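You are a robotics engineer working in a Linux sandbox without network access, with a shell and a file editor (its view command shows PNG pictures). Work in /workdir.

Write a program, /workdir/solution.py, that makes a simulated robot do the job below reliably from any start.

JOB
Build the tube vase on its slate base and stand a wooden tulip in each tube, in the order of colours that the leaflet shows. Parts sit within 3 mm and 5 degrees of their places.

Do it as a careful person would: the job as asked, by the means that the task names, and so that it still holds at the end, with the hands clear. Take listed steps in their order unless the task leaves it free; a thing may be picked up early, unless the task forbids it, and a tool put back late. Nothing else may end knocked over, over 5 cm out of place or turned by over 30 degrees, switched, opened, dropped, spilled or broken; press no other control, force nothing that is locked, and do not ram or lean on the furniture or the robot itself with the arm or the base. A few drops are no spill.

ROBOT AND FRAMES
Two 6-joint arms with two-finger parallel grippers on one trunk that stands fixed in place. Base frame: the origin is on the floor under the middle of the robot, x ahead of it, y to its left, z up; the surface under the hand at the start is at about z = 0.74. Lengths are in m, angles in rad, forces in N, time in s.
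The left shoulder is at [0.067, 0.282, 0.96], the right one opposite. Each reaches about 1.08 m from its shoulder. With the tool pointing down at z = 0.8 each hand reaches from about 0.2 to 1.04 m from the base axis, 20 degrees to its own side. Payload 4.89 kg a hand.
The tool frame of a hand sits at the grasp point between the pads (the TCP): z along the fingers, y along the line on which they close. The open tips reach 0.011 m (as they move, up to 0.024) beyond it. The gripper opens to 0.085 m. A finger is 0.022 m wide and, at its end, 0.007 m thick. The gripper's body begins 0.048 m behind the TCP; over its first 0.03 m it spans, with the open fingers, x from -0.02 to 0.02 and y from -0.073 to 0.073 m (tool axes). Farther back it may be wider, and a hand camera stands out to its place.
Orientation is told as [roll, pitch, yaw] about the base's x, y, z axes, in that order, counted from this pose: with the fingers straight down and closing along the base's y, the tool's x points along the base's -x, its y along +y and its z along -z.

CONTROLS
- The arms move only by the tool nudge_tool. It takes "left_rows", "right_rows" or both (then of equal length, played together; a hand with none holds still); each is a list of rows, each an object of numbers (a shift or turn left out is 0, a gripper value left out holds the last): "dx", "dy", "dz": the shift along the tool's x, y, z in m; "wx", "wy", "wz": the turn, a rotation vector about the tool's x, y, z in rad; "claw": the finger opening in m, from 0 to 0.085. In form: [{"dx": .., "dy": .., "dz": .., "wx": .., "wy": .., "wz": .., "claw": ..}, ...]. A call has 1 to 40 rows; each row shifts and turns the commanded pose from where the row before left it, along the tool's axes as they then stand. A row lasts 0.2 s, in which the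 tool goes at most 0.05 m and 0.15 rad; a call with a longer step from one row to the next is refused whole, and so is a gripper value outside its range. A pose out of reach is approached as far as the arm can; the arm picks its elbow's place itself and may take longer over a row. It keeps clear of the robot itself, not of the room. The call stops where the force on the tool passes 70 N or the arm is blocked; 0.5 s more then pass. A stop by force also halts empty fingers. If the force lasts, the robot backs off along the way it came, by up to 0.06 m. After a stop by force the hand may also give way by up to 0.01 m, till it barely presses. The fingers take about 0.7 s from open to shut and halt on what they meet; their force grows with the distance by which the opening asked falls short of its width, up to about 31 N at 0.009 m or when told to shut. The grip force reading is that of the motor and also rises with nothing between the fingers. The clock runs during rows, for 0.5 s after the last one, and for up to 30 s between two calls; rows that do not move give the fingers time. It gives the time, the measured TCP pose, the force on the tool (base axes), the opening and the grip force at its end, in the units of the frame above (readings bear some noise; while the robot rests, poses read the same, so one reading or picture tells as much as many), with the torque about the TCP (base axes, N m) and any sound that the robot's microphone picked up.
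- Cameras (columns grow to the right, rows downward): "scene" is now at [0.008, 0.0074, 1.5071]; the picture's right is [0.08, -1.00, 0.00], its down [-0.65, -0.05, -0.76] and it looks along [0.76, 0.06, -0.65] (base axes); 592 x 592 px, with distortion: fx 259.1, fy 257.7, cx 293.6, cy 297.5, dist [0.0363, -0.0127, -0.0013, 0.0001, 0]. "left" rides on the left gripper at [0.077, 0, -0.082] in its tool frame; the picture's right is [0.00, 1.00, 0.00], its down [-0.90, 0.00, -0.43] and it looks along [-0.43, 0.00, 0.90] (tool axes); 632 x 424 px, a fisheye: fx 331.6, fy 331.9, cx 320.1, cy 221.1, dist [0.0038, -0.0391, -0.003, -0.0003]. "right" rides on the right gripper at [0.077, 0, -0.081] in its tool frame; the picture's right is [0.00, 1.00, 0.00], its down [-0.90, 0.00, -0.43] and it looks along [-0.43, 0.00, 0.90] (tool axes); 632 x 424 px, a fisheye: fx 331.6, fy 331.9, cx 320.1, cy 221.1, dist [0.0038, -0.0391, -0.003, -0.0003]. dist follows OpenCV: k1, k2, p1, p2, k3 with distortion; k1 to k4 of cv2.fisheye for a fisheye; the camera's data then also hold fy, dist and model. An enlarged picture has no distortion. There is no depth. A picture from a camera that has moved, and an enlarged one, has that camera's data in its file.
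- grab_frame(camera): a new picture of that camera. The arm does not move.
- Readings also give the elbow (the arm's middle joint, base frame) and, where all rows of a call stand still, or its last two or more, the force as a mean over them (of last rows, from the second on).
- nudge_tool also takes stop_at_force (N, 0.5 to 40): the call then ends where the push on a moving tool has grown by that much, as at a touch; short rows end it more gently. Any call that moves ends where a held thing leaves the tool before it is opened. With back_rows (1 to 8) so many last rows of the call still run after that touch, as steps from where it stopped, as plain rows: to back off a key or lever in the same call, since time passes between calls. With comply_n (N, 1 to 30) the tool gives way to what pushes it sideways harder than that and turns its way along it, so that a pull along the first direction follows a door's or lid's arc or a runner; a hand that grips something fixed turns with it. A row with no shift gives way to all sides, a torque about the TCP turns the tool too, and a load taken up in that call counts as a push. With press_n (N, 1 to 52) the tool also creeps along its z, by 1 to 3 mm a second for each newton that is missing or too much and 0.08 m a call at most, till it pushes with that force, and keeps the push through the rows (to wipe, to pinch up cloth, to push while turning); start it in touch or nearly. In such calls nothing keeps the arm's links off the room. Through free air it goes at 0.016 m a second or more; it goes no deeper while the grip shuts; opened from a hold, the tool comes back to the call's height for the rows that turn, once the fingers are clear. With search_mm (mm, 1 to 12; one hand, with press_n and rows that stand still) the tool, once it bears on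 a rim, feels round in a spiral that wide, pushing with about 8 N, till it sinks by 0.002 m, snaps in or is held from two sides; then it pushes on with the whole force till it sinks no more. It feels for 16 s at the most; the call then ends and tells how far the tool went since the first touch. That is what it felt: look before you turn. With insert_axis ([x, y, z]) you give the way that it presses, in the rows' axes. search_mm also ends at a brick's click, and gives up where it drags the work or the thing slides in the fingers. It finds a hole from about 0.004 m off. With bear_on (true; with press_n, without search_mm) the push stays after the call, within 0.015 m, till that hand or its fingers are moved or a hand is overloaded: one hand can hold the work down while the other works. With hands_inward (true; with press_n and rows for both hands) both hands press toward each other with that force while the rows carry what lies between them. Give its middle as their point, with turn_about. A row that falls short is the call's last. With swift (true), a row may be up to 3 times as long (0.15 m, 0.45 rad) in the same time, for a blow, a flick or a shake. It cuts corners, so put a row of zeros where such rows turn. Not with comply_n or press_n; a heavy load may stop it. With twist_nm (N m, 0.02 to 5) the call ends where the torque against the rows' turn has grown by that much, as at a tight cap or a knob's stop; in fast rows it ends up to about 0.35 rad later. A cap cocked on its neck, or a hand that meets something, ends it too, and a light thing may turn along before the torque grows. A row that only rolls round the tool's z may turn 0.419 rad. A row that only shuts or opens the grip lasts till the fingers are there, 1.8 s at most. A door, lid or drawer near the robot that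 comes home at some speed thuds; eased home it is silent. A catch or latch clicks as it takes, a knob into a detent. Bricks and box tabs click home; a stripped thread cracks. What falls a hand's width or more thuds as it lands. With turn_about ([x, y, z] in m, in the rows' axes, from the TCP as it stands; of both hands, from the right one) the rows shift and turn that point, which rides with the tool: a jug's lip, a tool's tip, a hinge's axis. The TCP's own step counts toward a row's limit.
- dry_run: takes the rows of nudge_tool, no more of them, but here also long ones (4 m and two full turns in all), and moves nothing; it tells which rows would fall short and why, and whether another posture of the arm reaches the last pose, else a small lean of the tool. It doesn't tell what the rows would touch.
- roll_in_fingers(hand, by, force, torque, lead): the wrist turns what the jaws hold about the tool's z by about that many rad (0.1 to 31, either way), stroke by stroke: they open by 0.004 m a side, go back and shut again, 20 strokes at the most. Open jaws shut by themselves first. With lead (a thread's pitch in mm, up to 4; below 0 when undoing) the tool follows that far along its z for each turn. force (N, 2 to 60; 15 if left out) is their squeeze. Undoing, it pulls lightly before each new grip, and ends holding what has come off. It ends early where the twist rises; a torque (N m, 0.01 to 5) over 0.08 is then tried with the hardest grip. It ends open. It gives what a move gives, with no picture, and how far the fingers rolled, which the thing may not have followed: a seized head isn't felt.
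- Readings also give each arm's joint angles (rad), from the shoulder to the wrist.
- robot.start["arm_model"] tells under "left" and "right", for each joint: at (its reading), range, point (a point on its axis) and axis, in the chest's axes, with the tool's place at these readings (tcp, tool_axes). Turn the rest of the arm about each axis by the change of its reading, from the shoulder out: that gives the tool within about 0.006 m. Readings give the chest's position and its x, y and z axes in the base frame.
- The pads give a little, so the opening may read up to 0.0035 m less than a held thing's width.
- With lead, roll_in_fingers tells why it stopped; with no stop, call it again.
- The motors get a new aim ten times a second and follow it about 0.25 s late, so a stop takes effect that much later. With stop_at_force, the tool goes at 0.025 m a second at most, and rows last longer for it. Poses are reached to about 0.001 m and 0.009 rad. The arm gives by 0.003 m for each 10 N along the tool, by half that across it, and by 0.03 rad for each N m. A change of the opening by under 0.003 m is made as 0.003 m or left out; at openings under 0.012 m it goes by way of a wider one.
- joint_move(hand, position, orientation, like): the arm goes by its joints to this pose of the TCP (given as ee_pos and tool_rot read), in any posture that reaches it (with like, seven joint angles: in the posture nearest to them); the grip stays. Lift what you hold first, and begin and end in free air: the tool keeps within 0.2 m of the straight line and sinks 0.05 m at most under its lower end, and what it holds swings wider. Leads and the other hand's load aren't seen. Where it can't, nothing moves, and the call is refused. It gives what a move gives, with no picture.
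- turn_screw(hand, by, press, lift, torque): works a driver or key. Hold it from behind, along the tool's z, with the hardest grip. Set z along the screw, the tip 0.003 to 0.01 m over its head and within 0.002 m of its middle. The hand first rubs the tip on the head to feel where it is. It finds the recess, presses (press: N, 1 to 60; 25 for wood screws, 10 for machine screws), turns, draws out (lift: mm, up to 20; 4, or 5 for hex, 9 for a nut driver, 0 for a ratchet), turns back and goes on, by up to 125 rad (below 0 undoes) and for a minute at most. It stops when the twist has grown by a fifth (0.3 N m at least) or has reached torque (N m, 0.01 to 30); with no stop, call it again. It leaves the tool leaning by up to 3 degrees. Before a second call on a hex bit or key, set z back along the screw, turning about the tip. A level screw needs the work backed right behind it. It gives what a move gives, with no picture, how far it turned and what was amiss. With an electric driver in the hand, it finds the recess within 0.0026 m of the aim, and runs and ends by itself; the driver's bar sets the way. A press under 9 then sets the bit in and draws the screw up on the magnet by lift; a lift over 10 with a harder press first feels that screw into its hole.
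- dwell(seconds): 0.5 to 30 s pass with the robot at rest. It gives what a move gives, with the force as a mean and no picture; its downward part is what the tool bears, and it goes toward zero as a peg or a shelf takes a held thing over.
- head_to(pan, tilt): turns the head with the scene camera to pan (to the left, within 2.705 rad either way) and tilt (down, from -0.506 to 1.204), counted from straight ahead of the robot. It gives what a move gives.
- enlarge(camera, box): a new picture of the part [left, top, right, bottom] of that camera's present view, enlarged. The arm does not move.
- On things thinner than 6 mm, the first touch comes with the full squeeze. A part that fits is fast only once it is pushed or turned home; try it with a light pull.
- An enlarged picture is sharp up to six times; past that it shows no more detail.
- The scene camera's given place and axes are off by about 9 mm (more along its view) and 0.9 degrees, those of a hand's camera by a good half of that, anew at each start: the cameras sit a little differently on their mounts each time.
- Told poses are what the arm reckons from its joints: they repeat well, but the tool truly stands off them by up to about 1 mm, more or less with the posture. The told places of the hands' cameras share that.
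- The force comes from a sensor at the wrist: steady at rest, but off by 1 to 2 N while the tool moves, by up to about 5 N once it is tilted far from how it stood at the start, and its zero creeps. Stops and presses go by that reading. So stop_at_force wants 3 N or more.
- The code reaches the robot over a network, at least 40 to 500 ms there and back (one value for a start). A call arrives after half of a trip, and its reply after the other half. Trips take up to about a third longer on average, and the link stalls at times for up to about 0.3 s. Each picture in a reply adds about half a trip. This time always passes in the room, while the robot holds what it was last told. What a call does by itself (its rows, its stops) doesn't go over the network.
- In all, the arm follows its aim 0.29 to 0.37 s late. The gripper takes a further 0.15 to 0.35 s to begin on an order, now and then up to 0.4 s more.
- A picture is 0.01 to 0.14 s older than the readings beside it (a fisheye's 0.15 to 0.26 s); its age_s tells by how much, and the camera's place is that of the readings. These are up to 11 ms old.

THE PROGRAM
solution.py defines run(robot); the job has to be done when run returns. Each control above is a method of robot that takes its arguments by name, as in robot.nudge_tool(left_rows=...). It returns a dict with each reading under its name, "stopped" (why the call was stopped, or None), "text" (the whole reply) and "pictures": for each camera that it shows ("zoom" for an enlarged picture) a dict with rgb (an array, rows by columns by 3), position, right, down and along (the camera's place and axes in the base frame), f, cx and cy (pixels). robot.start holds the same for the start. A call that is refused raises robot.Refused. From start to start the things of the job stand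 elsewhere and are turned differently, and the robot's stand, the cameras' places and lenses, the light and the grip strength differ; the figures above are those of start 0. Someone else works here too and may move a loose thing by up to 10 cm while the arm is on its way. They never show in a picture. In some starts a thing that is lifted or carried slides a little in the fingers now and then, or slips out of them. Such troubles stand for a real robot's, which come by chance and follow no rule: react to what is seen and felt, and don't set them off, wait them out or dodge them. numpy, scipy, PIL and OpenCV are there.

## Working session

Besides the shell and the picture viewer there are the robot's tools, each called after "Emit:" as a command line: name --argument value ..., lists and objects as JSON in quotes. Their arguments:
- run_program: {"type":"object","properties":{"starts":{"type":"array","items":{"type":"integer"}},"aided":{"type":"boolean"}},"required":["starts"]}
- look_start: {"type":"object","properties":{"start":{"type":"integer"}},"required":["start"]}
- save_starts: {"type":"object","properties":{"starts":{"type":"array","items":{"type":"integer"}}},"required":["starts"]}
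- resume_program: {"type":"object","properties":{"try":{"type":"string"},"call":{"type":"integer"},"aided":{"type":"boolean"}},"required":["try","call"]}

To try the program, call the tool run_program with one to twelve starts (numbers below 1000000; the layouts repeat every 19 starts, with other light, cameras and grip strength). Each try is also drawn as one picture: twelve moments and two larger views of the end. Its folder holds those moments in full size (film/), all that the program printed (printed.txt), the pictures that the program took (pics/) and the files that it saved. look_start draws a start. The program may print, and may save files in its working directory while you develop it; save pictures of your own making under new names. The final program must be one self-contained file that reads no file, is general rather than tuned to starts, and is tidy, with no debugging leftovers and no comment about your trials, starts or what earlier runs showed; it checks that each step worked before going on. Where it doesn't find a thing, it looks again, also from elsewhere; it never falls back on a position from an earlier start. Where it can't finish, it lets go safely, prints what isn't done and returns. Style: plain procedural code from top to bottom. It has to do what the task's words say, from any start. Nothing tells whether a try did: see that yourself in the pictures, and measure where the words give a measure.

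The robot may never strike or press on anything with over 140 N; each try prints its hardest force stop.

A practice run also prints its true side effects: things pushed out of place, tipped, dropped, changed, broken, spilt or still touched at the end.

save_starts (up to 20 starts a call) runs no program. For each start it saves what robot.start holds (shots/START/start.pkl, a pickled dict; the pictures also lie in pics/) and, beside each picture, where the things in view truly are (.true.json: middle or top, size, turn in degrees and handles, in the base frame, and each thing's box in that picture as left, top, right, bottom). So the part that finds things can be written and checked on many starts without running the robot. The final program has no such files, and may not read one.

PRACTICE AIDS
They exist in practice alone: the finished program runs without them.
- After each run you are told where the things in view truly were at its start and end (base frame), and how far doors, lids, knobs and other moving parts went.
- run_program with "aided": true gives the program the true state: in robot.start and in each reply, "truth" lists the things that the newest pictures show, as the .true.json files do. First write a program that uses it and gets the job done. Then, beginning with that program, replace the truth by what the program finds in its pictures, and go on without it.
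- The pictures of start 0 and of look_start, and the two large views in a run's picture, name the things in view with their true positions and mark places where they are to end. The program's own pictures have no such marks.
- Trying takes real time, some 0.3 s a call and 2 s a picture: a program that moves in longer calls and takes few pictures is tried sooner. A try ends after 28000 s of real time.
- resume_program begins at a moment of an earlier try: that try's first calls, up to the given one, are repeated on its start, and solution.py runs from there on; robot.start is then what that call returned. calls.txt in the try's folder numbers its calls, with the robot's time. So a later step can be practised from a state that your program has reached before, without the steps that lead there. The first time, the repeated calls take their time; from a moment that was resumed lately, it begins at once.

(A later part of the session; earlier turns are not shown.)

```bash
cd /workdir && cat src/58_stock.py src/60_plan.py
```

```text
# ---------------------------------------------------------------------------------------------
# Taking stock
# ---------------------------------------------------------------------------------------------

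UPRIGHTS = ("first upright", "second upright")
TUBES = tuple(f"tube {number}" for number in range(1, 6))
TULIPS = tuple(f"tulip {number}" for number in range(1, 6))


def set_slate(pose):
    """Notes where the slate is, and with it all that has been built on it."""
    note("slate", "slate", pose)
    for name, place in state["places"].items():
        note(name, kind_of(name), pose @ place)
    built = [(kind_of(name), place) for name, place in state["places"].items() if kind_of(name) not in ("tube", "tulip")]
    built.append(("slate", np.eye(4)))
    SHAPES["vase"] = {
        "edges": np.vstack([np.c_[apply(place, SHAPES[kind]["edges"][:, :3]), SHAPES[kind]["edges"][:, 3:] @ place[:3, :3].T]
                            for kind, place in built]),
        "boxes": np.vstack([SHAPES[kind]["boxes"] + np.r_[place[:3, 3], 0, 0, 0, 0] for kind, place in built])}


def set_backdrop():
    """Keeps the arms out of the space behind the farthest part, where other things stand and overhang."""
    tubes = [corners_of("tube", pose_of(name))[:, 0].max() for name in TUBES if pose_of(name) is not None]
    state["far bound"] = max(state["far bound"], pose_of("slate")[0, 3] + 0.13, *tubes)
    state["backdrop"] = [(shift(state["far bound"] + room + 0.2, -0.3, state["table"] + height), np.array([0.2, 0.8, half]), 0)
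                         for room, height, half in ((0.028, 0.12, 0.12), (0.0, 0.285, 0.045))]


def level_frame(pose, height):
    """A level frame at this height along a part's z, with its x along the part if that lies."""
    lies = abs(pose[2, 2]) < 0.5
    return shift(*apply(pose, (0, 0, height))) @ turn(z=np.arctan2(pose[1, 2], pose[0, 2]) if lies else yaw_of(pose))


def spot(cameras, name, reach):
    """Looks at a thing from where these cameras are. True if it is within `reach` of where it was thought to be."""
    kind, guess = "vase" if name == "slate" else kind_of(name), pose_of(name)
    cover = all_but(name, *state["places"]) if kind == "vase" else all_but(name)
    pictures = close_ups(kind, guess, cameras, reach + 0.005)
    pivot = level_frame(guess, 0.1 if kind == "tulip" else 0.0)
    turning = 0.0 if kind == "tube" and guess[2, 2] > 0.7 else 1.0
    pose = search(pictures, kind, guess, pivot, (reach, reach, 0, 0, 0, turning * 4 * reach), 0.001, cover)
    pose, _, _ = refine(pictures, kind, pose, pivot, np.array([0.005, 0.005, 0.0001, 0.0002, 0.0002, 0.05 * turning]), cover)
    log('spot', name, twist_of(inverse(pivot) @ pose @ inverse(guess) @ pivot) * 1000, truth_error(kind, pose))
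    if not (is_there(pictures, kind, pose, cover) or kind == "vase" and is_there(pictures, name, pose, all_but(name))):
        return False
    if kind == "vase":
        set_slate(pose)
    else:
        note(name, kind, pose)
    return True


def find_again(name):
    """Seeks a thing whose place is not known, with the hands high enough to pass over it."""
    kind = "vase" if name == "slate" else kind_of(name)
    state["keep over"] = 0.28 if kind == "vase" else 0.16
    pose = seek(kind, state["last seen"][name])
    state["keep over"] = 0.0
    if pose is None:
        raise Trouble(f"the {name} cannot be found")
    if kind == "vase":
        set_slate(shift(*pose[:2, 3], state["table"]) @ turn(z=(yaw_of(pose) + np.pi / 2) % np.pi - np.pi / 2))
    else:
        note(name, kind, pose)
    if kind == "tulip":
        state["colours"][name] = flower_colour(close_ups(kind, pose, ("scene", "left")), pose)


def find_lost():
    for name in state["things"]:
        if pose_of(name) is None:
            find_again(name)


def check_vase():
    """Looks whether the vase still stands where it did, and finds it again if not."""
    if pose_of("slate") is not None and not spot(CAMERAS, "slate", 0.004):
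        lose("slate", "slate", pose_of("slate"))
        for name in state["places"]:
            note(name, kind_of(name), None)
    if pose_of("slate") is None:
        find_again("slate")


def take_stock():
    """Looks whether each loose thing still is where it was, and finds those again that are not."""
    for name in ("wide rail", "narrow rail", *UPRIGHTS, *TUBES, *TULIPS):
        if name not in state["places"] and pose_of(name) is not None and not spot(CAMERAS, name, 0.004):
            lose(name, kind_of(name), pose_of(name))
    find_lost()
    set_backdrop()


def calibrate_cameras():
    """Gives True if the pictures of each hand's camera agree with each other once it is calibrated."""
    slate, block = pose_of("slate")[:3, 3], pose_of("block")[:3, 3]
    pictures = [photograph("scene", patch(slate - (0.1, 0, 0), 0.2, 0.2, 0.03)),
                photograph("scene", patch((slate + block) / 2, 0.2, 0.33, 0.03))]
    for hand in HANDS:
        pictures += calibration_views(hand)
        park(hand)
        pictures.append(photograph(hand, np.vstack([corners_of(name, pose_of(name), 0.02) for name in FLAT])))
    for rough in (True, False, False):
        sightings = [sighting for picture in pictures for sighting in sightings_in(picture, rough)]
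        agreed = calibrate(sightings)
    log('calibration', len(agreed), agreed.sum(), state["table"], [twist_of(state["correction"][h]) for h in HANDS])
    cameras = [sighting[0]["camera"] for good, sighting in zip(agreed, sightings) if good]
    return all(cameras.count(hand) >= 6 for hand in HANDS)


def survey_uprights():
    for name, (x, y) in zip(UPRIGHTS, BLOCK_SLOTS):
        guess = pose_of("block") @ shift(x, y, BLOCK_HEIGHT)
        lose(name, "upright", guess)
        note(name, "upright", find_upright(close_ups("upright", guess, ("scene", "right")), name, guess, 0.006))


def survey_tubes():
    """Finds the tubes from the lookouts, and any that are missing with the right hand at other places."""
    middle, poses = pose_of("block")[:3, 3] + (0.02, 0.1, 0), []
    region = patch(middle, 0.28, 0.3, TUBE_LENGTH)
    for heading in (None, 0.0, 1.2, -0.6):
        if heading is not None:
            view("right", middle, 0.5, heading, 0.8, heading)
        poses += find_tubes([photograph(camera, region) for camera in CAMERAS], middle, 0.38, 5 - len(poses), poses)
        if len(poses) == 5:
            break
    park("right")
    for name, pose in itertools.zip_longest(TUBES, poses):
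        lose(name, "tube", shift(*middle))
        note(name, "tube", pose)


def survey_tulips():
    """Finds the tulips and the rest on which they lie, if need be with the left hand right over them."""
    middle = pose_of("slate")[:3, 3] + (-0.08, 0.32, 0.029)
    for distance in (None, 0.4):
        if distance is not None:
            view("left", middle, distance)
        pictures = [photograph(camera, patch(middle, 0.21, 0.21, 0.02)) for camera in ("scene", "left")]
        poses = find_tulips(pictures, middle, 0.27, middle[2])[:5]
        if len(poses) == 5:
            break
    park("left")
    if len(poses) < 3:
        raise Trouble("the tulips cannot be found")
    middle = np.mean([middle_of("tulip", pose) for pose in poses], axis=0)
    heading = np.median([np.arctan2(pose[1, 2], pose[0, 2]) for pose in poses])
    note("rest", "rest", shift(*middle[:2], state["table"]) @ turn(z=heading))
    state["left bound"] = max(state["left bound"], middle[1] + 0.26)
    for name, pose in itertools.zip_longest(TULIPS, poses):
        lose(name, "tulip", poses[0])
        if pose is not None:
            note(name, "tulip", pose)
            state["colours"][name] = flower_colour(pictures, pose)


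def read_leaflet():
    """Finds the leaflet and reads the order of the colours, by the scene camera and else by a hand's."""
    foot = pose_of("slate")[:3, 3] + (0.13, 0.2, 0)
    for camera in CAMERAS:
        if camera != "scene":
            view(camera, foot + (0.06, 0, 0.12), 0.5, lean=0.9)
        leaflet = find_leaflet(photograph(camera, patch(foot + (0.06, 0, 0), 0.1, 0.3, 0.28)), foot)
        state["wanted"] = None if leaflet is None else read_strip(camera, leaflet)
        if camera != "scene":
            park(camera)
        if state["wanted"] is not None:
            return note("leaflet", "leaflet", leaflet)
    raise Trouble("the order of the colours cannot be read from the leaflet")


def survey():
    for hand in HANDS:
        park(hand)
    turn_head(0.0, 0.65)
    for _ in range(3):
        state["things"].clear()
        find_flat_parts()
        if calibrate_cameras():
            break
    else:
        raise Trouble("the cameras' pictures do not agree with each other")
    set_slate(pose_of("slate"))
    state["near bound"] = min(corners_of(name, pose_of(name))[:, 0].min() for name in FLAT)
    read_leaflet()
    survey_uprights()
    survey_tubes()
    survey_tulips()
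    find_lost()
    set_backdrop()
    state["keep over"] = 0.0


# ---------------------------------------------------------------------------------------------
# Choosing the hand and the grip
# ---------------------------------------------------------------------------------------------

CLEAR = 0.03        # the fingers come down on a part, and leave it, straight over this height
CARRY = 0.045       # how far over its place a part is lifted, and how far over its opening it arrives

# For each kind of part: the room beside it for the open fingers, how far over its opening it is lined up,
# the push that seats it, in how many turns about its z it is the same, and the heights over its seat at
# which it enters an opening.
ROOM = {"upright": 0.009, "wide rail": 0.007, "narrow rail": 0.007, "tube": 0.008, "tulip": 0.009}
HOVER = {"upright": 0.008, "wide rail": 0.008, "narrow rail": 0.008, "tube": 0.008, "tulip": 0.018}
PUSH = {"upright": 14, "wide rail": 14, "narrow rail": 14, "tube": 8, "tulip": 4}
TURNS = {"upright": 2, "wide rail": 2, "narrow rail": 2, "tube": 24, "tulip": 24}
ENTRIES = {"upright": (TENON,), "wide rail": (UPRIGHT_TOP - LOWER_STEP, UPPER_STEP - LOWER_STEP),
           "narrow rail": (UPRIGHT_TOP - UPPER_STEP,), "tulip": (TUBE_LENGTH - TUBE_FLOOR,),
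           "tube": tuple(step + SOCKET_DEPTH for step in (UPPER_STEP + RAIL_HEIGHT, LOWER_STEP + RAIL_HEIGHT, 0.0))}


def width_of(kind, held_at):
    """How wide a part is between the fingers."""
    if kind == "upright":
        return 0.012 if abs(held_at[1, 1]) > 0.7 else 0.038
    return {"wide rail": 0.056, "narrow rail": 0.042, "tube": 2 * TUBE_RADIUS, "tulip": 2 * STEM_RADIUS}[kind]


def opening_for(kind, held_at, leaving=False):
    """How far the fingers open round a part; they leave a tulip widely, because it then leans on the rim of its tube."""
    return 0.045 if leaving and kind == "tulip" else width_of(kind, held_at) + 2 * ROOM[kind]


def grip(kind, lean, low, depth, along=0.0, spin=0.0):
    """The tool's pose in a part's frame: the pads reach down to `low`, and `depth` past the part's middle."""
    tips = turn(z=spin) @ shift(along, 0, low + depth * np.cos(lean) + 0.011 * abs(np.sin(lean))) @ turn(y=-lean) @ DOWN
    return tips @ shift(z=depth - finger_reach(width_of(kind, tips)))


def tip_grip(kind, lean, low):
    """A grip by the very tips, for a part that lies on the table."""
    past = {"upright": 0.004, "tube": 0.0095, "tulip": 0.006}[kind]
    return grip(kind, lean, low, (past - 0.011 * abs(np.cos(lean))) / abs(np.sin(lean)), spin=np.pi / 2 * (kind == "upright"))


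def grips_of(kind, fallen):
    """The grips by which a kind of part can be brought to its seat, each with a price."""
    if fallen:
        low, best = {"upright": (0.06, 1.0), "tube": (TUBE_LENGTH - 0.021, 0.9), "tulip": (LEAF_FOOT - 0.025, 1.35)}[kind]
        return [(tip_grip(kind, side * lean, low), 0.5 * abs(lean - best) + 0.2 * (side < 0))
                for lean in (0.9, 1.05, 1.2, 1.35, 1.5) for side in (1, -1)]
    if kind == "upright":
        return [(grip(kind, lean, low, 0.014), 0.3 * abs(lean - 0.5) + price)
                for lean in (-0.3, 0.0, 0.25, 0.5, 0.7, 0.9, 1.1) for low, price in ((0.064, 0.0), (0.078, 0.15))]
    if kind == "tube":
        return [(grip(kind, lean, TUBE_LENGTH - 0.021, 0.009), 0.5 * abs(lean - 0.7)) for lean in (0.0, 0.3, 0.5, 0.7, 0.9, 1.1)]
    if kind == "tulip":
        return [(grip(kind, lean, LEAF_FOOT - 0.025, 0.009), 0.5 * abs(lean - 1.3)) for lean in (1.05, 1.2, 1.35, 1.5)]
    return [(grip(kind, lean, 0.002, 0.005, along, np.pi / 2), abs(lean - 0.1) + 12 * abs(along))
            for lean in (-0.4, -0.2, 0.0, 0.2, 0.4, 0.6) for along in (0.0, -0.024, 0.024, -0.05, 0.05)]


def has_fallen(name):
    pose = pose_of(name)
    if kind_of(name) == "tulip":
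        return apply(pose, (0, 0, 0.13))[2] < state["table"] + 0.024
    return kind_of(name) in SLENDER and pose[2, 2] < 0.7


def raised(pose, height):
    return shift(z=height) @ pose


def last_height(kind, held_at):
    """How far over its seat a part is let go, because lower down the fingers would meet the rim of its opening."""
    if kind not in ("tube", "tulip"):
        return 0.0
    tips = apply(held_at, [(x, 0, finger_reach(width_of(kind, held_at))) for x in (-0.011, 0.011)])
    return max(0.0, ENTRIES[kind][0] + 0.0025 - tips[:, 2].min())


def way_out(hand, tool, opening, boxes, rise):
    """The cost and the end of the best way for empty fingers from a grip: up by `rise`, then up or back."""
    balls, best = gripper_balls(opening), (np.inf, None)
    if crowding(hand, [tool], balls, boxes) < np.inf:
        for share in (0.0, 0.5, 1.0) if rise else (1.0,):
            end = shift(*0.08 * unit(np.array([0, 0, 1 - share]) - share * tool[:3, 2])) @ raised(tool, rise)
            cost = crowding(hand, way_through([tool, raised(tool, rise), end], 0.025), balls, boxes) + 0.1 * abs(share - 0.5)
            best = min(best, (cost, end), key=lambda way: way[0])
    return best


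def awkwardness(hand, tool):
    """A small price for a wrist that is turned away from the way the arm comes."""
    outward = tool[:2, 3] - state["shoulder"][hand][:2]
    return 0.08 * (lean_and_spin(tool)[1] - np.arctan2(outward[1], outward[0])) ** 2


def best_pick(hand, name, held_at, boxes):
    """The cost, the grip in the part's frame and the stand-off pose for taking a part by one of its like grips.
    A grip that has been tried before costs more."""
    kind, options = kind_of(name), [(np.inf, None, None)]
    for step in range(TURNS[kind]):
        turned = turn(z=2 * np.pi * step / TURNS[kind]) @ held_at
        tool = pose_of(name) @ turned
        if tool[2, 2] < -0.3:
            cost, stand_off = way_out(hand, tool, opening_for(kind, held_at), boxes, CLEAR)
            cost += sum(apart(tool, tried) < 0.012 and angle_between(tool, tried) < 0.2 for tried in state["tried"])
            options.append((cost + awkwardness(hand, tool) + 5 * tool[2, 1] ** 2, turned, stand_off))
    return min(options, key=lambda option: option[0])


def best_place(hand, kind, held_at, seat, boxes):
    """The cost, the turn of the part about its z and the way out, for setting it on its seat by this grip."""
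    options = [(np.inf, None, None)]
    for step in range(TURNS[kind]):
        spin = turn(z=2 * np.pi * step / TURNS[kind])
        tool = seat @ spin @ held_at
        last = raised(tool, last_height(kind, held_at))
        way = way_through([last, raised(tool, ENTRIES[kind][0] + CARRY)], 0.025)
        cost = crowding(hand, way, gripper_balls(width_of(kind, held_at)), boxes)
        if cost < np.inf:
            leaving, stand_off = way_out(hand, last, opening_for(kind, held_at, leaving=True), boxes, 0.0 if kind == "tulip" else CLEAR)
            options.append((cost + leaving / 2 + awkwardness(hand, tool), spin, stand_off))
    return min(options, key=lambda option: option[0])


def best_plan(names, seat):
    """The part of these, the hand, the grip and the stand-off pose that bring it to its seat with the most room."""
    best, least, kind = None, np.inf, kind_of(names[0])
    for fallen in {has_fallen(name) for name in names}:
        for hand, (held_at, price) in itertools.product(HANDS, grips_of(kind, fallen)):
            if price < least:
                price += best_place(hand, kind, held_at, seat, obstacles(names if len(names) == 1 else ()))[0]
            for name in names:
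                if price < least and has_fallen(name) == fallen:
                    cost, turned, stand_off = best_pick(hand, name, held_at, obstacles([name]))
                    if price + cost < least:
                        best, least = (name, hand, turned, stand_off), price + cost
    log('plan', least, best and best[:2], best and lean_and_spin(pose_of(best[0]) @ best[2]))
    return best




def best_rescue(names):
    """A plan for merely getting hold of one of these parts, where none can go straight to its seat."""
    kind, options = kind_of(names[0]), [(np.inf, None)]
    lows = {"upright": (0.042, 0.066), "tube": (0.005, 0.03, 0.06, 0.09, 0.115), "tulip": (0.04, 0.08, 0.12)}.get(kind, ())
    for name, hand, low, slant, side in itertools.product(names, HANDS, lows, np.arange(-0.9, 1.0, 0.3), (1, -1)):
        cost, turned, stand_off = best_pick(hand, name, tip_grip(kind, side * (np.pi / 2 + slant), low), obstacles([name]))
        options.append((cost + 0.3 * abs(slant) + 3 * abs(low - np.mean(lows)), (name, hand, turned, stand_off)))
    log('rescue', min(option[0] for option in options))
    return min(options, key=lambda option: option[0])[1]


def free_spots():
    """Places on the table where the kit lay, before the block and the slate, and on top of these two."""
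    tops = [apply(pose_of(name), (0, 0, SHAPES[name]["height"])) for name in ("block", "slate")]
    return tops + [np.array([state["near bound"] + ahead, y, state["table"]]) for ahead in (0.03, 0.08, 0.13)
                   for y in np.arange(tops[0][1] - 0.05, tops[1][1] + 0.11, 0.05)]


def ways_to_rest(hand):
    """The part's pose, the tool's and the stand-off pose for putting the held part down, the best first.
    A tulip that has swung in the fingers may come down head first, so that the table turns it back."""
    name, hold = state["held"][hand]
    kind, boxes, origin = kind_of(name), obstacles(), state["taken from"][name]
    opening, load, pinch = finger_gap(hand) + 2 * ROOM[kind], part_balls(kind), pinch_of(hand)
    cost, stand_off = way_out(hand, origin @ inverse(hold), opening, boxes, CLEAR)
    options = [(cost - 3, origin, origin @ inverse(hold), stand_off)]
    for rest, swing in itertools.product(rests_of(kind, 30), (0.0, -0.3, 0.3, -0.6, 0.6) if kind == "tulip" else (0.0,)):
        turned = pinch @ turn(y=swing) @ inverse(pinch) @ hold
        spins = [rest @ turn(z=2 * np.pi * step / TURNS[kind]) for step in range(TURNS[kind])]
        rest = min(spins, key=lambda pose: round((pose @ inverse(turned))[2, 2], 3))
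        balls, best = np.c_[apply(turned, load[:, :3]), load[:, 3]], (np.inf,)
        for part in [shift(*place) @ rest for place in free_spots()]:
            tool = part @ inverse(turned)
            cost = 3 * abs(swing) + awkwardness(hand, tool) + 0.5 * (part[2, 2] < 0.7)
            if tool[2, 2] < -0.3 and corners_of(kind, part)[:, 0].min() > state["near bound"] - 0.005:
                cost += crowding(hand, [raised(tool, 0.008)], balls, boxes, room=0.03)
                if cost < best[0]:
                    leaving, stand_off = way_out(hand, tool, opening, boxes, CLEAR)
                    best = min(best, (cost + leaving, part, tool, stand_off), key=lambda option: option[0])
        options.append(best)
    log('rests', sorted(round(option[0], 1) for option in options)[:12])
    return [option[1:] for option in sorted(options, key=lambda option: option[0]) if option[0] < np.inf]
```

```bash
cd /workdir && cat src/70_handle.py
```

```text
# ---------------------------------------------------------------------------------------------
# Taking a part and fitting it
# ---------------------------------------------------------------------------------------------

def seat_of(place):
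    return pose_of("slate") @ place


def check_grip(hand, name, width):
    if not width - 0.0045 < finger_gap(hand) < width + 0.0035:
        raise Trouble(f"the fingers are {1000 * finger_gap(hand):.0f} mm apart, and the {name} is {1000 * width:.0f} mm across")


def lift_clear(hand):
    """Goes up till the fingers and their load are free of everything, and inward where the reach asks for it."""
    start, balls, boxes = state["aim"][hand], carried_balls(hand), obstacles()
    inward = unit(state["shoulder"][hand][:2] - start[:2, 3])
    for pull, height in itertools.product((0.0, 0.02, 0.06), np.arange(CARRY, 0.2, 0.015)):
        goal = shift(*pull * inward, height) @ start
        if crowding(hand, [goal], balls, boxes) < np.inf:
            return move(hand, [goal], pace=0.4)


def pick(name, hand, held_at, stand_off):
    kind, opening = kind_of(name), opening_for(kind_of(name), held_at)
    state["tried"].append(pose_of(name) @ held_at)
    park(OTHER[hand])
    travel(hand, stand_off, opening)
    for reach in (0.012, 0.004):
        if not spot([hand], name, reach):
            raise Trouble(f"the {name} is no longer where it was")
        tool = pose_of(name) @ held_at
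        settle(hand, raised(tool, CLEAR))
    if not feel(hand, [raised(tool, height) for height in (0.025, 0.02, 0.015, 0.011, 0.008, 0.005, 0.003, 0.0015, 0.0)], 6):
        log('stopped', (tool_pose(hand) - tool)[:3, 3])
        if apart(tool_pose(hand), tool) > 0.003:
            raise Trouble(f"the fingers met something on their way down to the {name}")
    set_fingers(hand, 0.0)
    log('gap', finger_gap(hand), state["readings"][hand + "_grip_force"], state["readings"][hand + "_wrist_force"])
    try:
        check_grip(hand, name, width_of(kind, held_at))
    except Trouble:
        set_fingers(hand, opening)
        raise
    slip = twist_of(inverse(tool_pose(hand)) @ tool)
    state["held"][hand] = (name, step_of(slip * (1, 0, 1, 0, 1, 0)) @ inverse(held_at))
    state["taken from"][name] = pose_of(name)
    note(name, kind, None)
    lift_clear(hand)
    measure_hold(hand)


def held_pose(hand):
    return tool_pose(hand) @ state["held"][hand][1]


def cover_of_vase(hand):
    kind = kind_of(state["held"][hand][0])
    return all_but("slate", *state["places"]) + ([] if kind == "tube" else placed_boxes(kind, held_pose(hand)))


def watch(hand, later):
    """Brings the free hand's camera to see the held part from the side, where its sliding shows best."""
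    free, kind, part = OTHER[hand], kind_of(state["held"][hand][0]), held_pose(hand)
    points = apply(part, part_balls(kind)[:, :3])
    points = np.vstack([points, np.tile(raised(part, -0.04)[:3, 3], (len(points) // 2, 1))])
    target, cover, options = points.mean(axis=0), covering_boxes(free, [hand]) + all_but("slate", *state["places"]), []
    for heading, lean, spin in itertools.product(np.arange(-2.1, 2.2, 0.3), (0.15, 0.4, 0.7, 1.0), (0.0, 1.0)):
        for distance, aside in itertools.product((0.26, 0.33, 0.43), (0.0, -0.35, 0.35)):
            pose = looking(free, target, distance, leaning(heading, lean, spin * heading), aside)
            eye = (pose @ state["mount"][free])[:3, 3]
            slant = 1 - abs(unit(target - eye) @ tool_pose(hand)[:3, 1])
            options.append((3 * slant + 2 * distance + 0.2 * abs(aside) + 0.5 * apart(pose, tool_pose(free)), eye, pose))
    boxes, balls, best, least = obstacles(arm=hand, later=later), gripper_balls(0.085), None, np.inf
    for cost, eye, pose in sorted(options, key=lambda option: option[0]):
        if cost < least:
            cost += crowding(free, [pose], balls, boxes, room=0.04)
        if cost < least:
            cost += 4 * hidden(eye, points, cover).mean()
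        if cost < least and route(free, pose, 0.085) is not None:
            best, least = pose, cost
    log('watch', least, best is not None and best[:3, 3], best is not None and lean_and_spin(best))
    if best is not None and apart(best, state["aim"][free]) > 0.03:
        travel(free, best, 0.085)


def measure_vase(hand, seat, camera):
    """Looks where the vase stands, just before this hand adds to it."""
    guess, kind, cover = pose_of("slate"), kind_of(state["held"][hand][0]), cover_of_vase(hand)
    pictures = close_ups("vase", guess, [camera])
    if kind in ("upright", "tube"):
        pictures.append(photograph(camera, patch(seat[:3, 3], 0.055, 0.06, ENTRIES[kind][0])))
    pivot = shift(*seat[:2, 3], guess[2, 3]) @ turn(z=yaw_of(guess))
    pose = search(pictures, "vase", guess, pivot, (0.006, 0.006, 0, 0, 0, 0.02), 0.001, cover)
    pose, _, _ = refine(pictures, "vase", pose, pivot, np.array([0.005, 0.005, 0.0001, 0.0002, 0.0002, 0.02]), cover)
    log('vase', twist_of(inverse(pivot) @ pose @ inverse(guess) @ pivot) * 1000, truth_error("slate", pose))
    if not is_there(pictures, "vase", pose, cover):
        raise Trouble("the vase no longer stands as it did")
    set_slate(pose)


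def side_view(hand, seat):
    """The free hand's picture of the held part and its seat, set straight by the vase that it shows."""
    kind, slate = kind_of(state["held"][hand][0]), pose_of("slate")
    picture = photograph(OTHER[hand], np.vstack([corners_of(kind, held_pose(hand), 0.025), patch(seat[:3, 3], 0.05, 0.06, -0.02)]))
    pose, share, _ = refine([picture], "vase", slate, seat, np.array([0.001, 0.001, 0.001, 0.0002, 0.0002, 0.001]), cover_of_vase(hand))
    log('  side', (pose @ inverse(slate) @ seat - seat)[:3, 3] * 1000, share)
    if share > 0.35:
        picture["told"] = slate @ inverse(pose) @ picture["told"]
    return picture


def find_hold(hand):
    """Seeks a part that has swung or slid far in the fingers, and notes how it lies there if it is found."""
    name, hold = state["held"][hand]
    kind, tool = kind_of(name), tool_pose(hand)
    pivot = tool @ pinch_of(hand) @ turn(y=np.arctan2(*hold[[0, 2], long_axis(kind)]))
    pictures = [unexplained(photograph(camera, around(pivot[:3, 3], 0.18))) for camera in CAMERAS]
    fits = []
    for swung in [pivot @ turn(y=swing) for swing in np.arange(-1.8, 1.9, 0.3)]:
        guess = swung @ inverse(pivot) @ tool @ hold
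        fits.append(fit_freely(pictures, kind, search(pictures, kind, guess, swung, (0.012, 0, 0.11, 0, 0.16, 0), 0.003, all_but())))
    score, pose = max(fits, key=lambda fit: fit[0])
    log('far hold', twist_of(inverse(pivot) @ pose @ inverse(tool @ hold) @ pivot) * 1000, [round(fit[0], 2) for fit in fits], truth_error(kind, pose))
    if is_there(pictures, kind, pose, all_but()):
        state["held"][hand] = (name, inverse(tool) @ pose)


def measure_hold(hand, seat=None):
    """Looks at how the part now lies in the fingers, in which it may have slid and turned."""
    name, hold = state["held"][hand]
    kind, tool, cover = kind_of(name), tool_pose(hand), all_but(name)
    guess = tool @ hold
    check_grip(hand, name, width_of(kind, inverse(hold)))
    pictures = close_ups(kind, guess, CAMERAS if seat is None else [hand], 0.025) + ([] if seat is None else [side_view(hand, seat)])
    pivot = shift(*(tool @ pinch_of(hand))[:3, 3]) @ turn(z=yaw_of(tool @ turn(z=np.pi / 2)) - np.pi / 2)
    fits = []
    for ranges, favour in (((0.002, 0, 0.002, 0, 0.02, 0), 1.15), ((0.01, 0, 0.006 if "rail" in kind else 0.028, 0, 0.3, 0), 1.0)):
        pose = search(pictures, kind, guess, pivot, ranges, 0.001, cover)
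        pose, _, _ = refine(pictures, kind, pose, pivot, np.array([0.002, 0.001, 0.002, 0.003, 0.02, 0.003]), cover)
        fits.append((favour * sum(likeness(picture, kind, pose, pose[None], 0.0007, cover)[0] for picture in pictures), pose))
    _, pose = max(fits, key=lambda fit: fit[0])
    log('hold', name, twist_of(inverse(pivot) @ pose @ inverse(guess) @ pivot) * 1000, [fit[0] for fit in fits], truth_error(kind, guess), truth_error(kind, pose))
    if not is_there(pictures, kind, pose, cover):
        find_hold(hand)
        raise Trouble(f"the {name} does not lie in the fingers as it should")
    state["held"][hand] = (name, inverse(tool) @ pose)


def misfit(hand, seat):
    """How far the held part is beside its seat, how far it has yet to go down, and by what angle it leans."""
    kind, pose = kind_of(state["held"][hand][0]), inverse(seat) @ held_pose(hand)
    return np.hypot(*pose[:2, 3]), pose[2, 3] - last_height(kind, inverse(state["held"][hand][1])), np.arccos(min(1.0, pose[2, 2]))


def lower(hand, seat):
    """Lowers the held part till it bears on something, slowly where it enters an opening."""
    kind, start = kind_of(state["held"][hand][0]), state["aim"][hand]
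    top = height = (start @ state["held"][hand][1])[2, 3] - seat[2, 3]
    last, poses = last_height(kind, inverse(state["held"][hand][1])), []
    while height > (last if last > 0.002 else -0.004):
        near = min(abs(height - 0.001 - entry) for entry in (*ENTRIES[kind], last))
        height -= np.clip(near - 0.003, 0.001, 0.005)
        poses.append(raised(start, height - top))
    feel(hand, poses, PUSH[kind])
    log('lowered', (tool_pose(hand)[:2, 3] - start[:2, 3]) * 1000, np.array(misfit(hand, seat)) * 1000, state["readings"][hand + "_wrist_force"], bool(state["readings"]["stopped"]))


def feel_round(hand, kind):
    """Feels for the opening in a small spiral while the part bears on its rim."""
    before = tool_pose(hand)
    play(hand, [], rest=5, press_n=PUSH[kind], search_mm=3.0, insert_axis=[float(v) for v in -before[2, :3]])
    state["aim"][hand] = tool_pose(hand)
    log('searched', (tool_pose(hand) - before)[:3, 3] * 1000, state["readings"][hand + "_wrist_force"])


def over_seat(hand, place, spin, height):
    """The tool's pose that puts the held part at this height over its opening."""
    name, hold = state["held"][hand]
    return raised(seat_of(place) @ spin @ inverse(hold), ENTRIES[kind_of(name)][0] + height)


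def line_up(hand, place):
    """Brings the held part just over its opening. Gives the way out for the hand, from where it lets go."""
    name = state["held"][hand][0]
    kind = kind_of(name)
    for _ in range(3):
        hold = state["held"][hand][1]
        cost, spin, stand_off = best_place(hand, kind, inverse(hold), seat_of(place), obstacles())
        if spin is None:
            raise Trouble(f"the {name} cannot be brought to its place as it is held")
        last = raised(seat_of(place) @ spin @ inverse(hold), last_height(kind, inverse(hold)))
        log('place', cost, lean_and_spin(last))
        if "rail" in kind:
            travel(hand, shift(*-0.09 * pose_of("slate")[:3, 0]) @ over_seat(hand, place, spin, CARRY))
            measure_vase(hand, seat_of(place), hand)
        travel(hand, over_seat(hand, place, spin, CARRY))
        watch(hand, [last, stand_off])
        measure_hold(hand, seat_of(place))
        if np.linalg.norm(twist_of(inverse(hold) @ state["held"][hand][1])[3:]) < 0.08:
            break
        park(OTHER[hand])
    move(hand, [over_seat(hand, place, spin, HOVER[kind])], pace=0.4)
    if "rail" not in kind:
        measure_vase(hand, seat_of(place), OTHER[hand] if kind == "tulip" else hand)
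    measure_hold(hand, seat_of(place))
    settle(hand, over_seat(hand, place, spin, HOVER[kind] / 2))
    return inverse(last) @ stand_off


def insert(hand, seat):
    """Lowers the part that is lined up. Gives True once the cameras show it on its seat."""
    kind = kind_of(state["held"][hand][0])
    for attempt in range(3):
        lower(hand, seat)
        measure_hold(hand, seat)
        beside, left, lean = misfit(hand, seat)
        log('misfit', beside * 1000, left * 1000, lean)
        if max(beside, -left) > (0.007 if kind == "tulip" else 0.003) or lean > 0.045:
            return False
        if left < (0.005 if kind == "tulip" else 0.002):
            return True
        if attempt < 2 and kind != "tulip":
            feel_round(hand, kind)
    return False


def is_seated(name, place):
    """Looks whether a part that has been let go sits on its seat; a tulip may lean there as its tube allows."""
    kind, seat, cover = kind_of(name), seat_of(place), all_but(name)
    pictures = close_ups(kind, seat, CAMERAS, 0.03 if kind == "tulip" else 0.015)
    beside, lean = (0.007, 0.1) if kind == "tulip" else (0.002, 0.015)
    pivot = seat @ shift(*middle_of(kind, np.eye(4)))
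    pose = search(pictures, kind, seat, pivot, (beside, beside, 0.007, lean, lean, 0), 0.001, cover)
    pose, _, _ = refine(pictures, kind, pose, pivot, np.array([0.001, 0.001, 0.003, 0.01, 0.01, 0.005]), cover)
    off = inverse(seat) @ pose
    log('seated', name, off[:3, 3] * 1000, np.degrees(np.arccos(min(1, off[2, 2]))), truth_error(kind, pose))
    return abs(off[2, 3]) < (0.008 if kind == "tulip" else 0.004) and is_there(pictures, kind, pose, cover)


def set_seated(name, place):
    state["places"][name] = place
    set_slate(pose_of("slate"))


def fit(hand, place):
    name = state["held"][hand][0]
    kind = kind_of(name)
    for _ in range(3):
        way_back = line_up(hand, place)
        if insert(hand, seat_of(place)):
            break
        lift_clear(hand)
    else:
        raise Trouble(f"the {name} does not go down to its seat")
    set_fingers(hand, opening_for(kind, inverse(state["held"][hand][1]), leaving=True))
    state["held"][hand] = None
    set_seated(name, place)
    tool = state["aim"][hand]
    move(hand, [raised(tool, 0.0 if kind == "tulip" else CLEAR), tool @ way_back], pace=0.5)
    if not is_seated(name, place):
        raise Trouble(f"the {name} has not stayed on its seat")
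```

Emit:
run_program --starts '[0,39,44,83]' --aided true

```text
start 0: the program ran to its end; ended at 8356 s after 2925 calls; force stops 0; side effects: none; picture: runs/019_start0/film.png
truly, at the start (base frame, m): slate base middle [0.812, -0.001, 0.752], turned -85.0 degrees; oak upright middle [0.733, -0.255, 0.822], turned -90.0 degrees; oak upright middle [0.733, -0.335, 0.822], turned -90.0 degrees; wide rail middle [0.582, -0.011, 0.746], turned -79.0 degrees; narrow rail middle [0.69, -0.01, 0.746], turned -91.0 degrees; glass tube middle [0.928, -0.416, 0.809], turned 147.0 degrees; wooden tulip middle [0.706, 0.317, 0.77], turned -89.0 degrees; glass tube middle [0.567, -0.292, 0.809], turned -15.0 degrees; wooden tulip middle [0.708, 0.217, 0.77], turned -89.0 degrees; glass tube middle [0.964, -0.171, 0.809], turned 4.0 degrees; wooden tulip middle [0.704, 0.417, 0.77], turned -89.0 degrees; glass tube middle [1.011, -0.11, 0.809], turned 21.0 degrees; wooden tulip middle [0.707, 0.267, 0.77], turned -89.0 degrees; glass tube middle [0.909, -0.313, 0.809], turned 136.0 degrees; wooden tulip middle [0.705, 0.367, 0.77], turned -89.0 degrees; tulip rest middle [0.704, 0.318, 0.756], turned -89.0 degrees
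truly, at the end (base frame, m): slate base middle [0.837, -0.012, 0.752], turned -95.0 degrees; oak upright middle [0.825, -0.148, 0.815], turned -95.0 degrees; oak upright middle [0.848, 0.12, 0.815], turned -95.0 degrees; wide rail middle [0.837, -0.014, 0.806], turned -95.0 degrees; narrow rail middle [0.836, -0.021, 0.9], turned -95.0 degrees; glass tube middle [0.837, -0.013, 0.827], turned 175.0 degrees; wooden tulip middle [0.706, 0.318, 0.77], turned -89.0 degrees; glass tube middle [0.828, -0.111, 0.827], turned 85.0 degrees; wooden tulip middle [0.902, 0.1, 0.751], turned -179.0 degrees; glass tube middle [0.845, 0.083, 0.827], turned 51.0 degrees; wooden tulip middle [0.834, -0.017, 0.886], turned -177.0 degrees; glass tube middle [0.833, -0.064, 0.827], turned 55.0 degrees; wooden tulip middle [0.833, -0.072, 0.886], turned -114.0 degrees; glass tube middle [0.841, 0.035, 0.827], turned -160.0 degrees; wooden tulip middle [0.825, -0.12, 0.886], turned -84.0 degrees; dipping dish middle [0.676, -0.516, 0.756], turned 180.0 degrees
Trouble: the right hand was stopped: stopped in row 5 (right hand): the held thing left the tool; the commanded pose is now the measured one.
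Trouble: the right hand was stopped: stopped in row 5 (right hand): the held thing left the tool; the commanded pose is now the measured one.
Trouble: the right hand was stopped: stopped in row 5 (right hand): the held thing left the tool; the commanded pose is now the measured one.
Trouble: the tulip 4 does not lie in the fingers as it should.
Trouble: the tulip 2 cannot be found.
Trouble: the tulip 2 cannot be found.
Trouble: the tulip 2 cannot be found.
Trouble: the tulip 2 cannot be found.
Trouble: the tulip 2 cannot be found.
Trouble: the tulip 2 cannot be found.
Trouble: the tulip 2 cannot be found.
Trouble: the tulip 2 cannot be found.
Trouble: the tulip 2 cannot be found.
Trouble: the tulip 2 cannot be found.
Trouble: the tulip 2 cannot be found.
Trouble: the tulip 2 cannot be found.
Trouble: the tulip 2 cannot be found.
Trouble: the tulip 2 cannot be found.
Not done: the second tulip from the right, the fourth tulip from the right, the fifth tulip from the right.

start 39: the program ran to its end; ended at 4068 s after 1504 calls; force stops 0; side effects: none; picture: runs/019_start39/film.png
truly, at the start (base frame, m): slate base middle [0.806, -0.016, 0.752], turned -99.0 degrees; oak upright middle [0.733, -0.255, 0.822], turned -90.0 degrees; oak upright middle [0.733, -0.335, 0.822], turned -90.0 degrees; wide rail middle [0.579, 0.0, 0.746], turned -88.0 degrees; narrow rail middle [0.655, -0.006, 0.746], turned -89.0 degrees; glass tube middle [0.953, -0.1, 0.809], turned -40.0 degrees; wooden tulip middle [0.747, 0.308, 0.77], turned -94.0 degrees; glass tube middle [0.61, -0.234, 0.809], turned -118.0 degrees; wooden tulip middle [0.739, 0.208, 0.77], turned -94.0 degrees; glass tube middle [0.94, -0.399, 0.809], turned -97.0 degrees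; wooden tulip middle [0.754, 0.407, 0.77], turned -94.0 degrees; glass tube middle [0.569, -0.285, 0.809], turned -63.0 degrees; wooden tulip middle [0.743, 0.258, 0.77], turned -94.0 degrees; glass tube middle [0.878, -0.364, 0.809], turned -58.0 degrees; wooden tulip middle [0.75, 0.358, 0.77], turned -94.0 degrees; tulip rest middle [0.744, 0.309, 0.756], turned -94.0 degrees
truly, at the end (base frame, m): slate base middle [0.806, -0.016, 0.752], turned -99.0 degrees; oak upright middle [0.785, -0.149, 0.814], turned -99.0 degrees; oak upright middle [0.827, 0.116, 0.814], turned -99.0 degrees; wide rail middle [0.807, -0.016, 0.806], turned -99.0 degrees; narrow rail middle [0.807, -0.016, 0.866], turned -99.0 degrees; glass tube middle [0.792, -0.111, 0.827], turned -18.0 degrees; wooden tulip middle [0.826, 0.081, 0.887], turned -116.0 degrees; glass tube middle [0.807, -0.016, 0.827], turned -127.0 degrees; wooden tulip middle [0.816, 0.035, 0.886], turned -100.0 degrees; glass tube middle [0.822, 0.078, 0.827], turned -46.0 degrees; wooden tulip middle [0.81, -0.014, 0.886], turned -133.0 degrees; glass tube middle [0.799, -0.063, 0.827], turned 33.0 degrees; wooden tulip middle [0.803, -0.061, 0.886], turned -109.0 degrees; glass tube middle [0.814, 0.032, 0.827], turned -7.0 degrees; wooden tulip middle [0.794, -0.108, 0.886], turned -95.0 degrees; dipping dish middle [0.676, -0.516, 0.756], turned 180.0 degrees
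Trouble: the tulip 1 cannot be found.
Trouble: the tulip 1 cannot be found.
Trouble: the tulip 1 cannot be found.
Trouble: the tulip 1 cannot be found.
Trouble: the tulip 1 cannot be found.
Trouble: the tulip 1 cannot be found.
The vase is built and the tulips stand in the leaflet's order.

start 44: the program ran to its end; ended at 1151 s after 627 calls; force stops 0; side effects: none; picture: runs/019_start44/film.png
truly, at the start (base frame, m): slate base middle [0.87, -0.008, 0.752], turned -89.0 degrees; oak upright middle [0.789, -0.246, 0.822], turned -92.0 degrees; oak upright middle [0.787, -0.326, 0.822], turned -92.0 degrees; wide rail middle [0.653, -0.042, 0.746], turned -92.0 degrees; narrow rail middle [0.762, 0.007, 0.746], turned -82.0 degrees; glass tube middle [0.717, -0.237, 0.809], turned -74.0 degrees; wooden tulip middle [0.748, 0.325, 0.77], turned -91.0 degrees; glass tube middle [1.028, -0.237, 0.809], turned -149.0 degrees; wooden tulip middle [0.746, 0.225, 0.77], turned -91.0 degrees; glass tube middle [0.636, -0.266, 0.809], turned 163.0 degrees; wooden tulip middle [0.75, 0.425, 0.77], turned -91.0 degrees; glass tube middle [0.695, -0.351, 0.809], turned -22.0 degrees; wooden tulip middle [0.747, 0.275, 0.77], turned -91.0 degrees; glass tube middle [0.638, -0.323, 0.809], turned 36.0 degrees; wooden tulip middle [0.749, 0.375, 0.77], turned -91.0 degrees; tulip rest middle [0.746, 0.325, 0.756], turned -91.0 degrees
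truly, at the end (base frame, m): slate base middle [0.87, -0.008, 0.752], turned -89.0 degrees; oak upright middle [0.867, 0.126, 0.814], turned -89.0 degrees; oak upright middle [0.873, -0.142, 0.814], turned -89.0 degrees; wide rail middle [0.87, -0.007, 0.806], turned 91.0 degrees; narrow rail middle [0.87, -0.007, 0.866], turned -89.0 degrees; glass tube middle [0.87, 0.041, 0.827], turned -27.0 degrees; wooden tulip middle [0.865, 0.092, 0.887], turned -108.0 degrees; glass tube middle [0.868, 0.089, 0.827], turned -103.0 degrees; wooden tulip middle [0.866, 0.038, 0.886], turned -104.0 degrees; glass tube middle [0.871, -0.056, 0.827], turned -136.0 degrees; wooden tulip middle [0.874, -0.005, 0.886], turned -124.0 degrees; glass tube middle [0.87, -0.007, 0.827], turned 54.0 degrees; wooden tulip middle [0.875, -0.053, 0.886], turned -100.0 degrees; glass tube middle [0.872, -0.103, 0.827], turned 53.0 degrees; wooden tulip middle [0.874, -0.1, 0.886], turned -101.0 degrees
The vase is built and the tulips stand in the leaflet's order.

start 83: the program ran to its end; ended at 1036 s after 667 calls; force stops 0; side effects: none; picture: runs/019_start83/film.png
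truly, at the start (base frame, m): slate base middle [0.897, 0.041, 0.752], turned -86.0 degrees; oak upright middle [0.833, -0.205, 0.822], turned -90.0 degrees; oak upright middle [0.833, -0.285, 0.822], turned -90.0 degrees; wide rail middle [0.7, 0.045, 0.746], turned -91.0 degrees; narrow rail middle [0.788, 0.028, 0.746], turned -89.0 degrees; glass tube middle [0.636, -0.02, 0.809], turned -14.0 degrees; wooden tulip middle [0.786, 0.363, 0.77], turned -85.0 degrees; glass tube middle [1.031, -0.204, 0.809], turned -76.0 degrees; wooden tulip middle [0.795, 0.264, 0.77], turned -85.0 degrees; glass tube middle [0.966, -0.402, 0.809], turned 22.0 degrees; wooden tulip middle [0.777, 0.463, 0.77], turned -85.0 degrees; glass tube middle [0.708, -0.212, 0.809], turned 12.0 degrees; wooden tulip middle [0.791, 0.313, 0.77], turned -85.0 degrees; glass tube middle [0.684, -0.155, 0.809], turned -82.0 degrees; wooden tulip middle [0.782, 0.413, 0.77], turned -85.0 degrees; tulip rest middle [0.784, 0.364, 0.756], turned -85.0 degrees
truly, at the end (base frame, m): slate base middle [0.897, 0.041, 0.752], turned -86.0 degrees; oak upright middle [0.906, -0.093, 0.814], turned -87.0 degrees; oak upright middle [0.889, 0.175, 0.814], turned -87.0 degrees; wide rail middle [0.898, 0.041, 0.806], turned -86.0 degrees; narrow rail middle [0.898, 0.041, 0.866], turned -86.0 degrees; glass tube middle [0.901, -0.006, 0.827], turned 20.0 degrees; wooden tulip middle [0.887, 0.134, 0.886], turned -103.0 degrees; glass tube middle [0.898, 0.041, 0.827], turned -42.0 degrees; wooden tulip middle [0.895, 0.093, 0.886], turned -87.0 degrees; glass tube middle [0.895, 0.09, 0.827], turned 71.0 degrees; wooden tulip middle [0.901, 0.043, 0.886], turned -122.0 degrees; glass tube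 middle [0.904, -0.055, 0.827], turned 45.0 degrees; wooden tulip middle [0.903, -0.003, 0.886], turned -97.0 degrees; glass tube middle [0.891, 0.137, 0.827], turned -93.0 degrees; wooden tulip middle [0.904, -0.051, 0.886], turned -88.0 degrees
Trouble: the tube 3 is no longer where it was.
The vase is built and the tulips stand in the leaflet's order.
```

```bash
cd /workdir && cat dev/lg.sh && grep -n "TROUBLE" runs/019_start0/log.txt | head; echo; grep -n TROUBLE runs/019_start39/log.txt; echo; grep -n TROUBLE runs/019_start83/log.txt
```

```text
# usage: lg.sh RUN [exclude regex]
grep -v -E "${2:-XXXX}|: force$|^  File|^    [a-z~_ ]|^Traceback|snapshot" /workdir/runs/$1/log.txt | cut -c1-${3:-220}
142:#235 TROUBLE the right hand was stopped: stopped in row 5 (right hand): the held thing left the tool; the commanded pose is now the measured one
239:#389 TROUBLE the right hand was stopped: stopped in row 5 (right hand): the held thing left the tool; the commanded pose is now the measured one
303:#498 TROUBLE the right hand was stopped: stopped in row 5 (right hand): the held thing left the tool; the commanded pose is now the measured one
480:#767 TROUBLE the tulip 4 does not lie in the fingers as it should
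535:#939 TROUBLE the tulip 2 cannot be found
579:#1098 TROUBLE the tulip 2 cannot be found
618:#1235 TROUBLE the tulip 2 cannot be found
662:#1397 TROUBLE the tulip 2 cannot be found
709:#1560 TROUBLE the tulip 2 cannot be found
752:#1722 TROUBLE the tulip 2 cannot be found

455:#790 TROUBLE the tulip 1 cannot be found
496:#934 TROUBLE the tulip 1 cannot be found
536:#1086 TROUBLE the tulip 1 cannot be found
570:#1201 TROUBLE the tulip 1 cannot be found
609:#1343 TROUBLE the tulip 1 cannot be found
649:#1482 TROUBLE the tulip 1 cannot be found

209:#340 TROUBLE the tube 3 is no longer where it was
```

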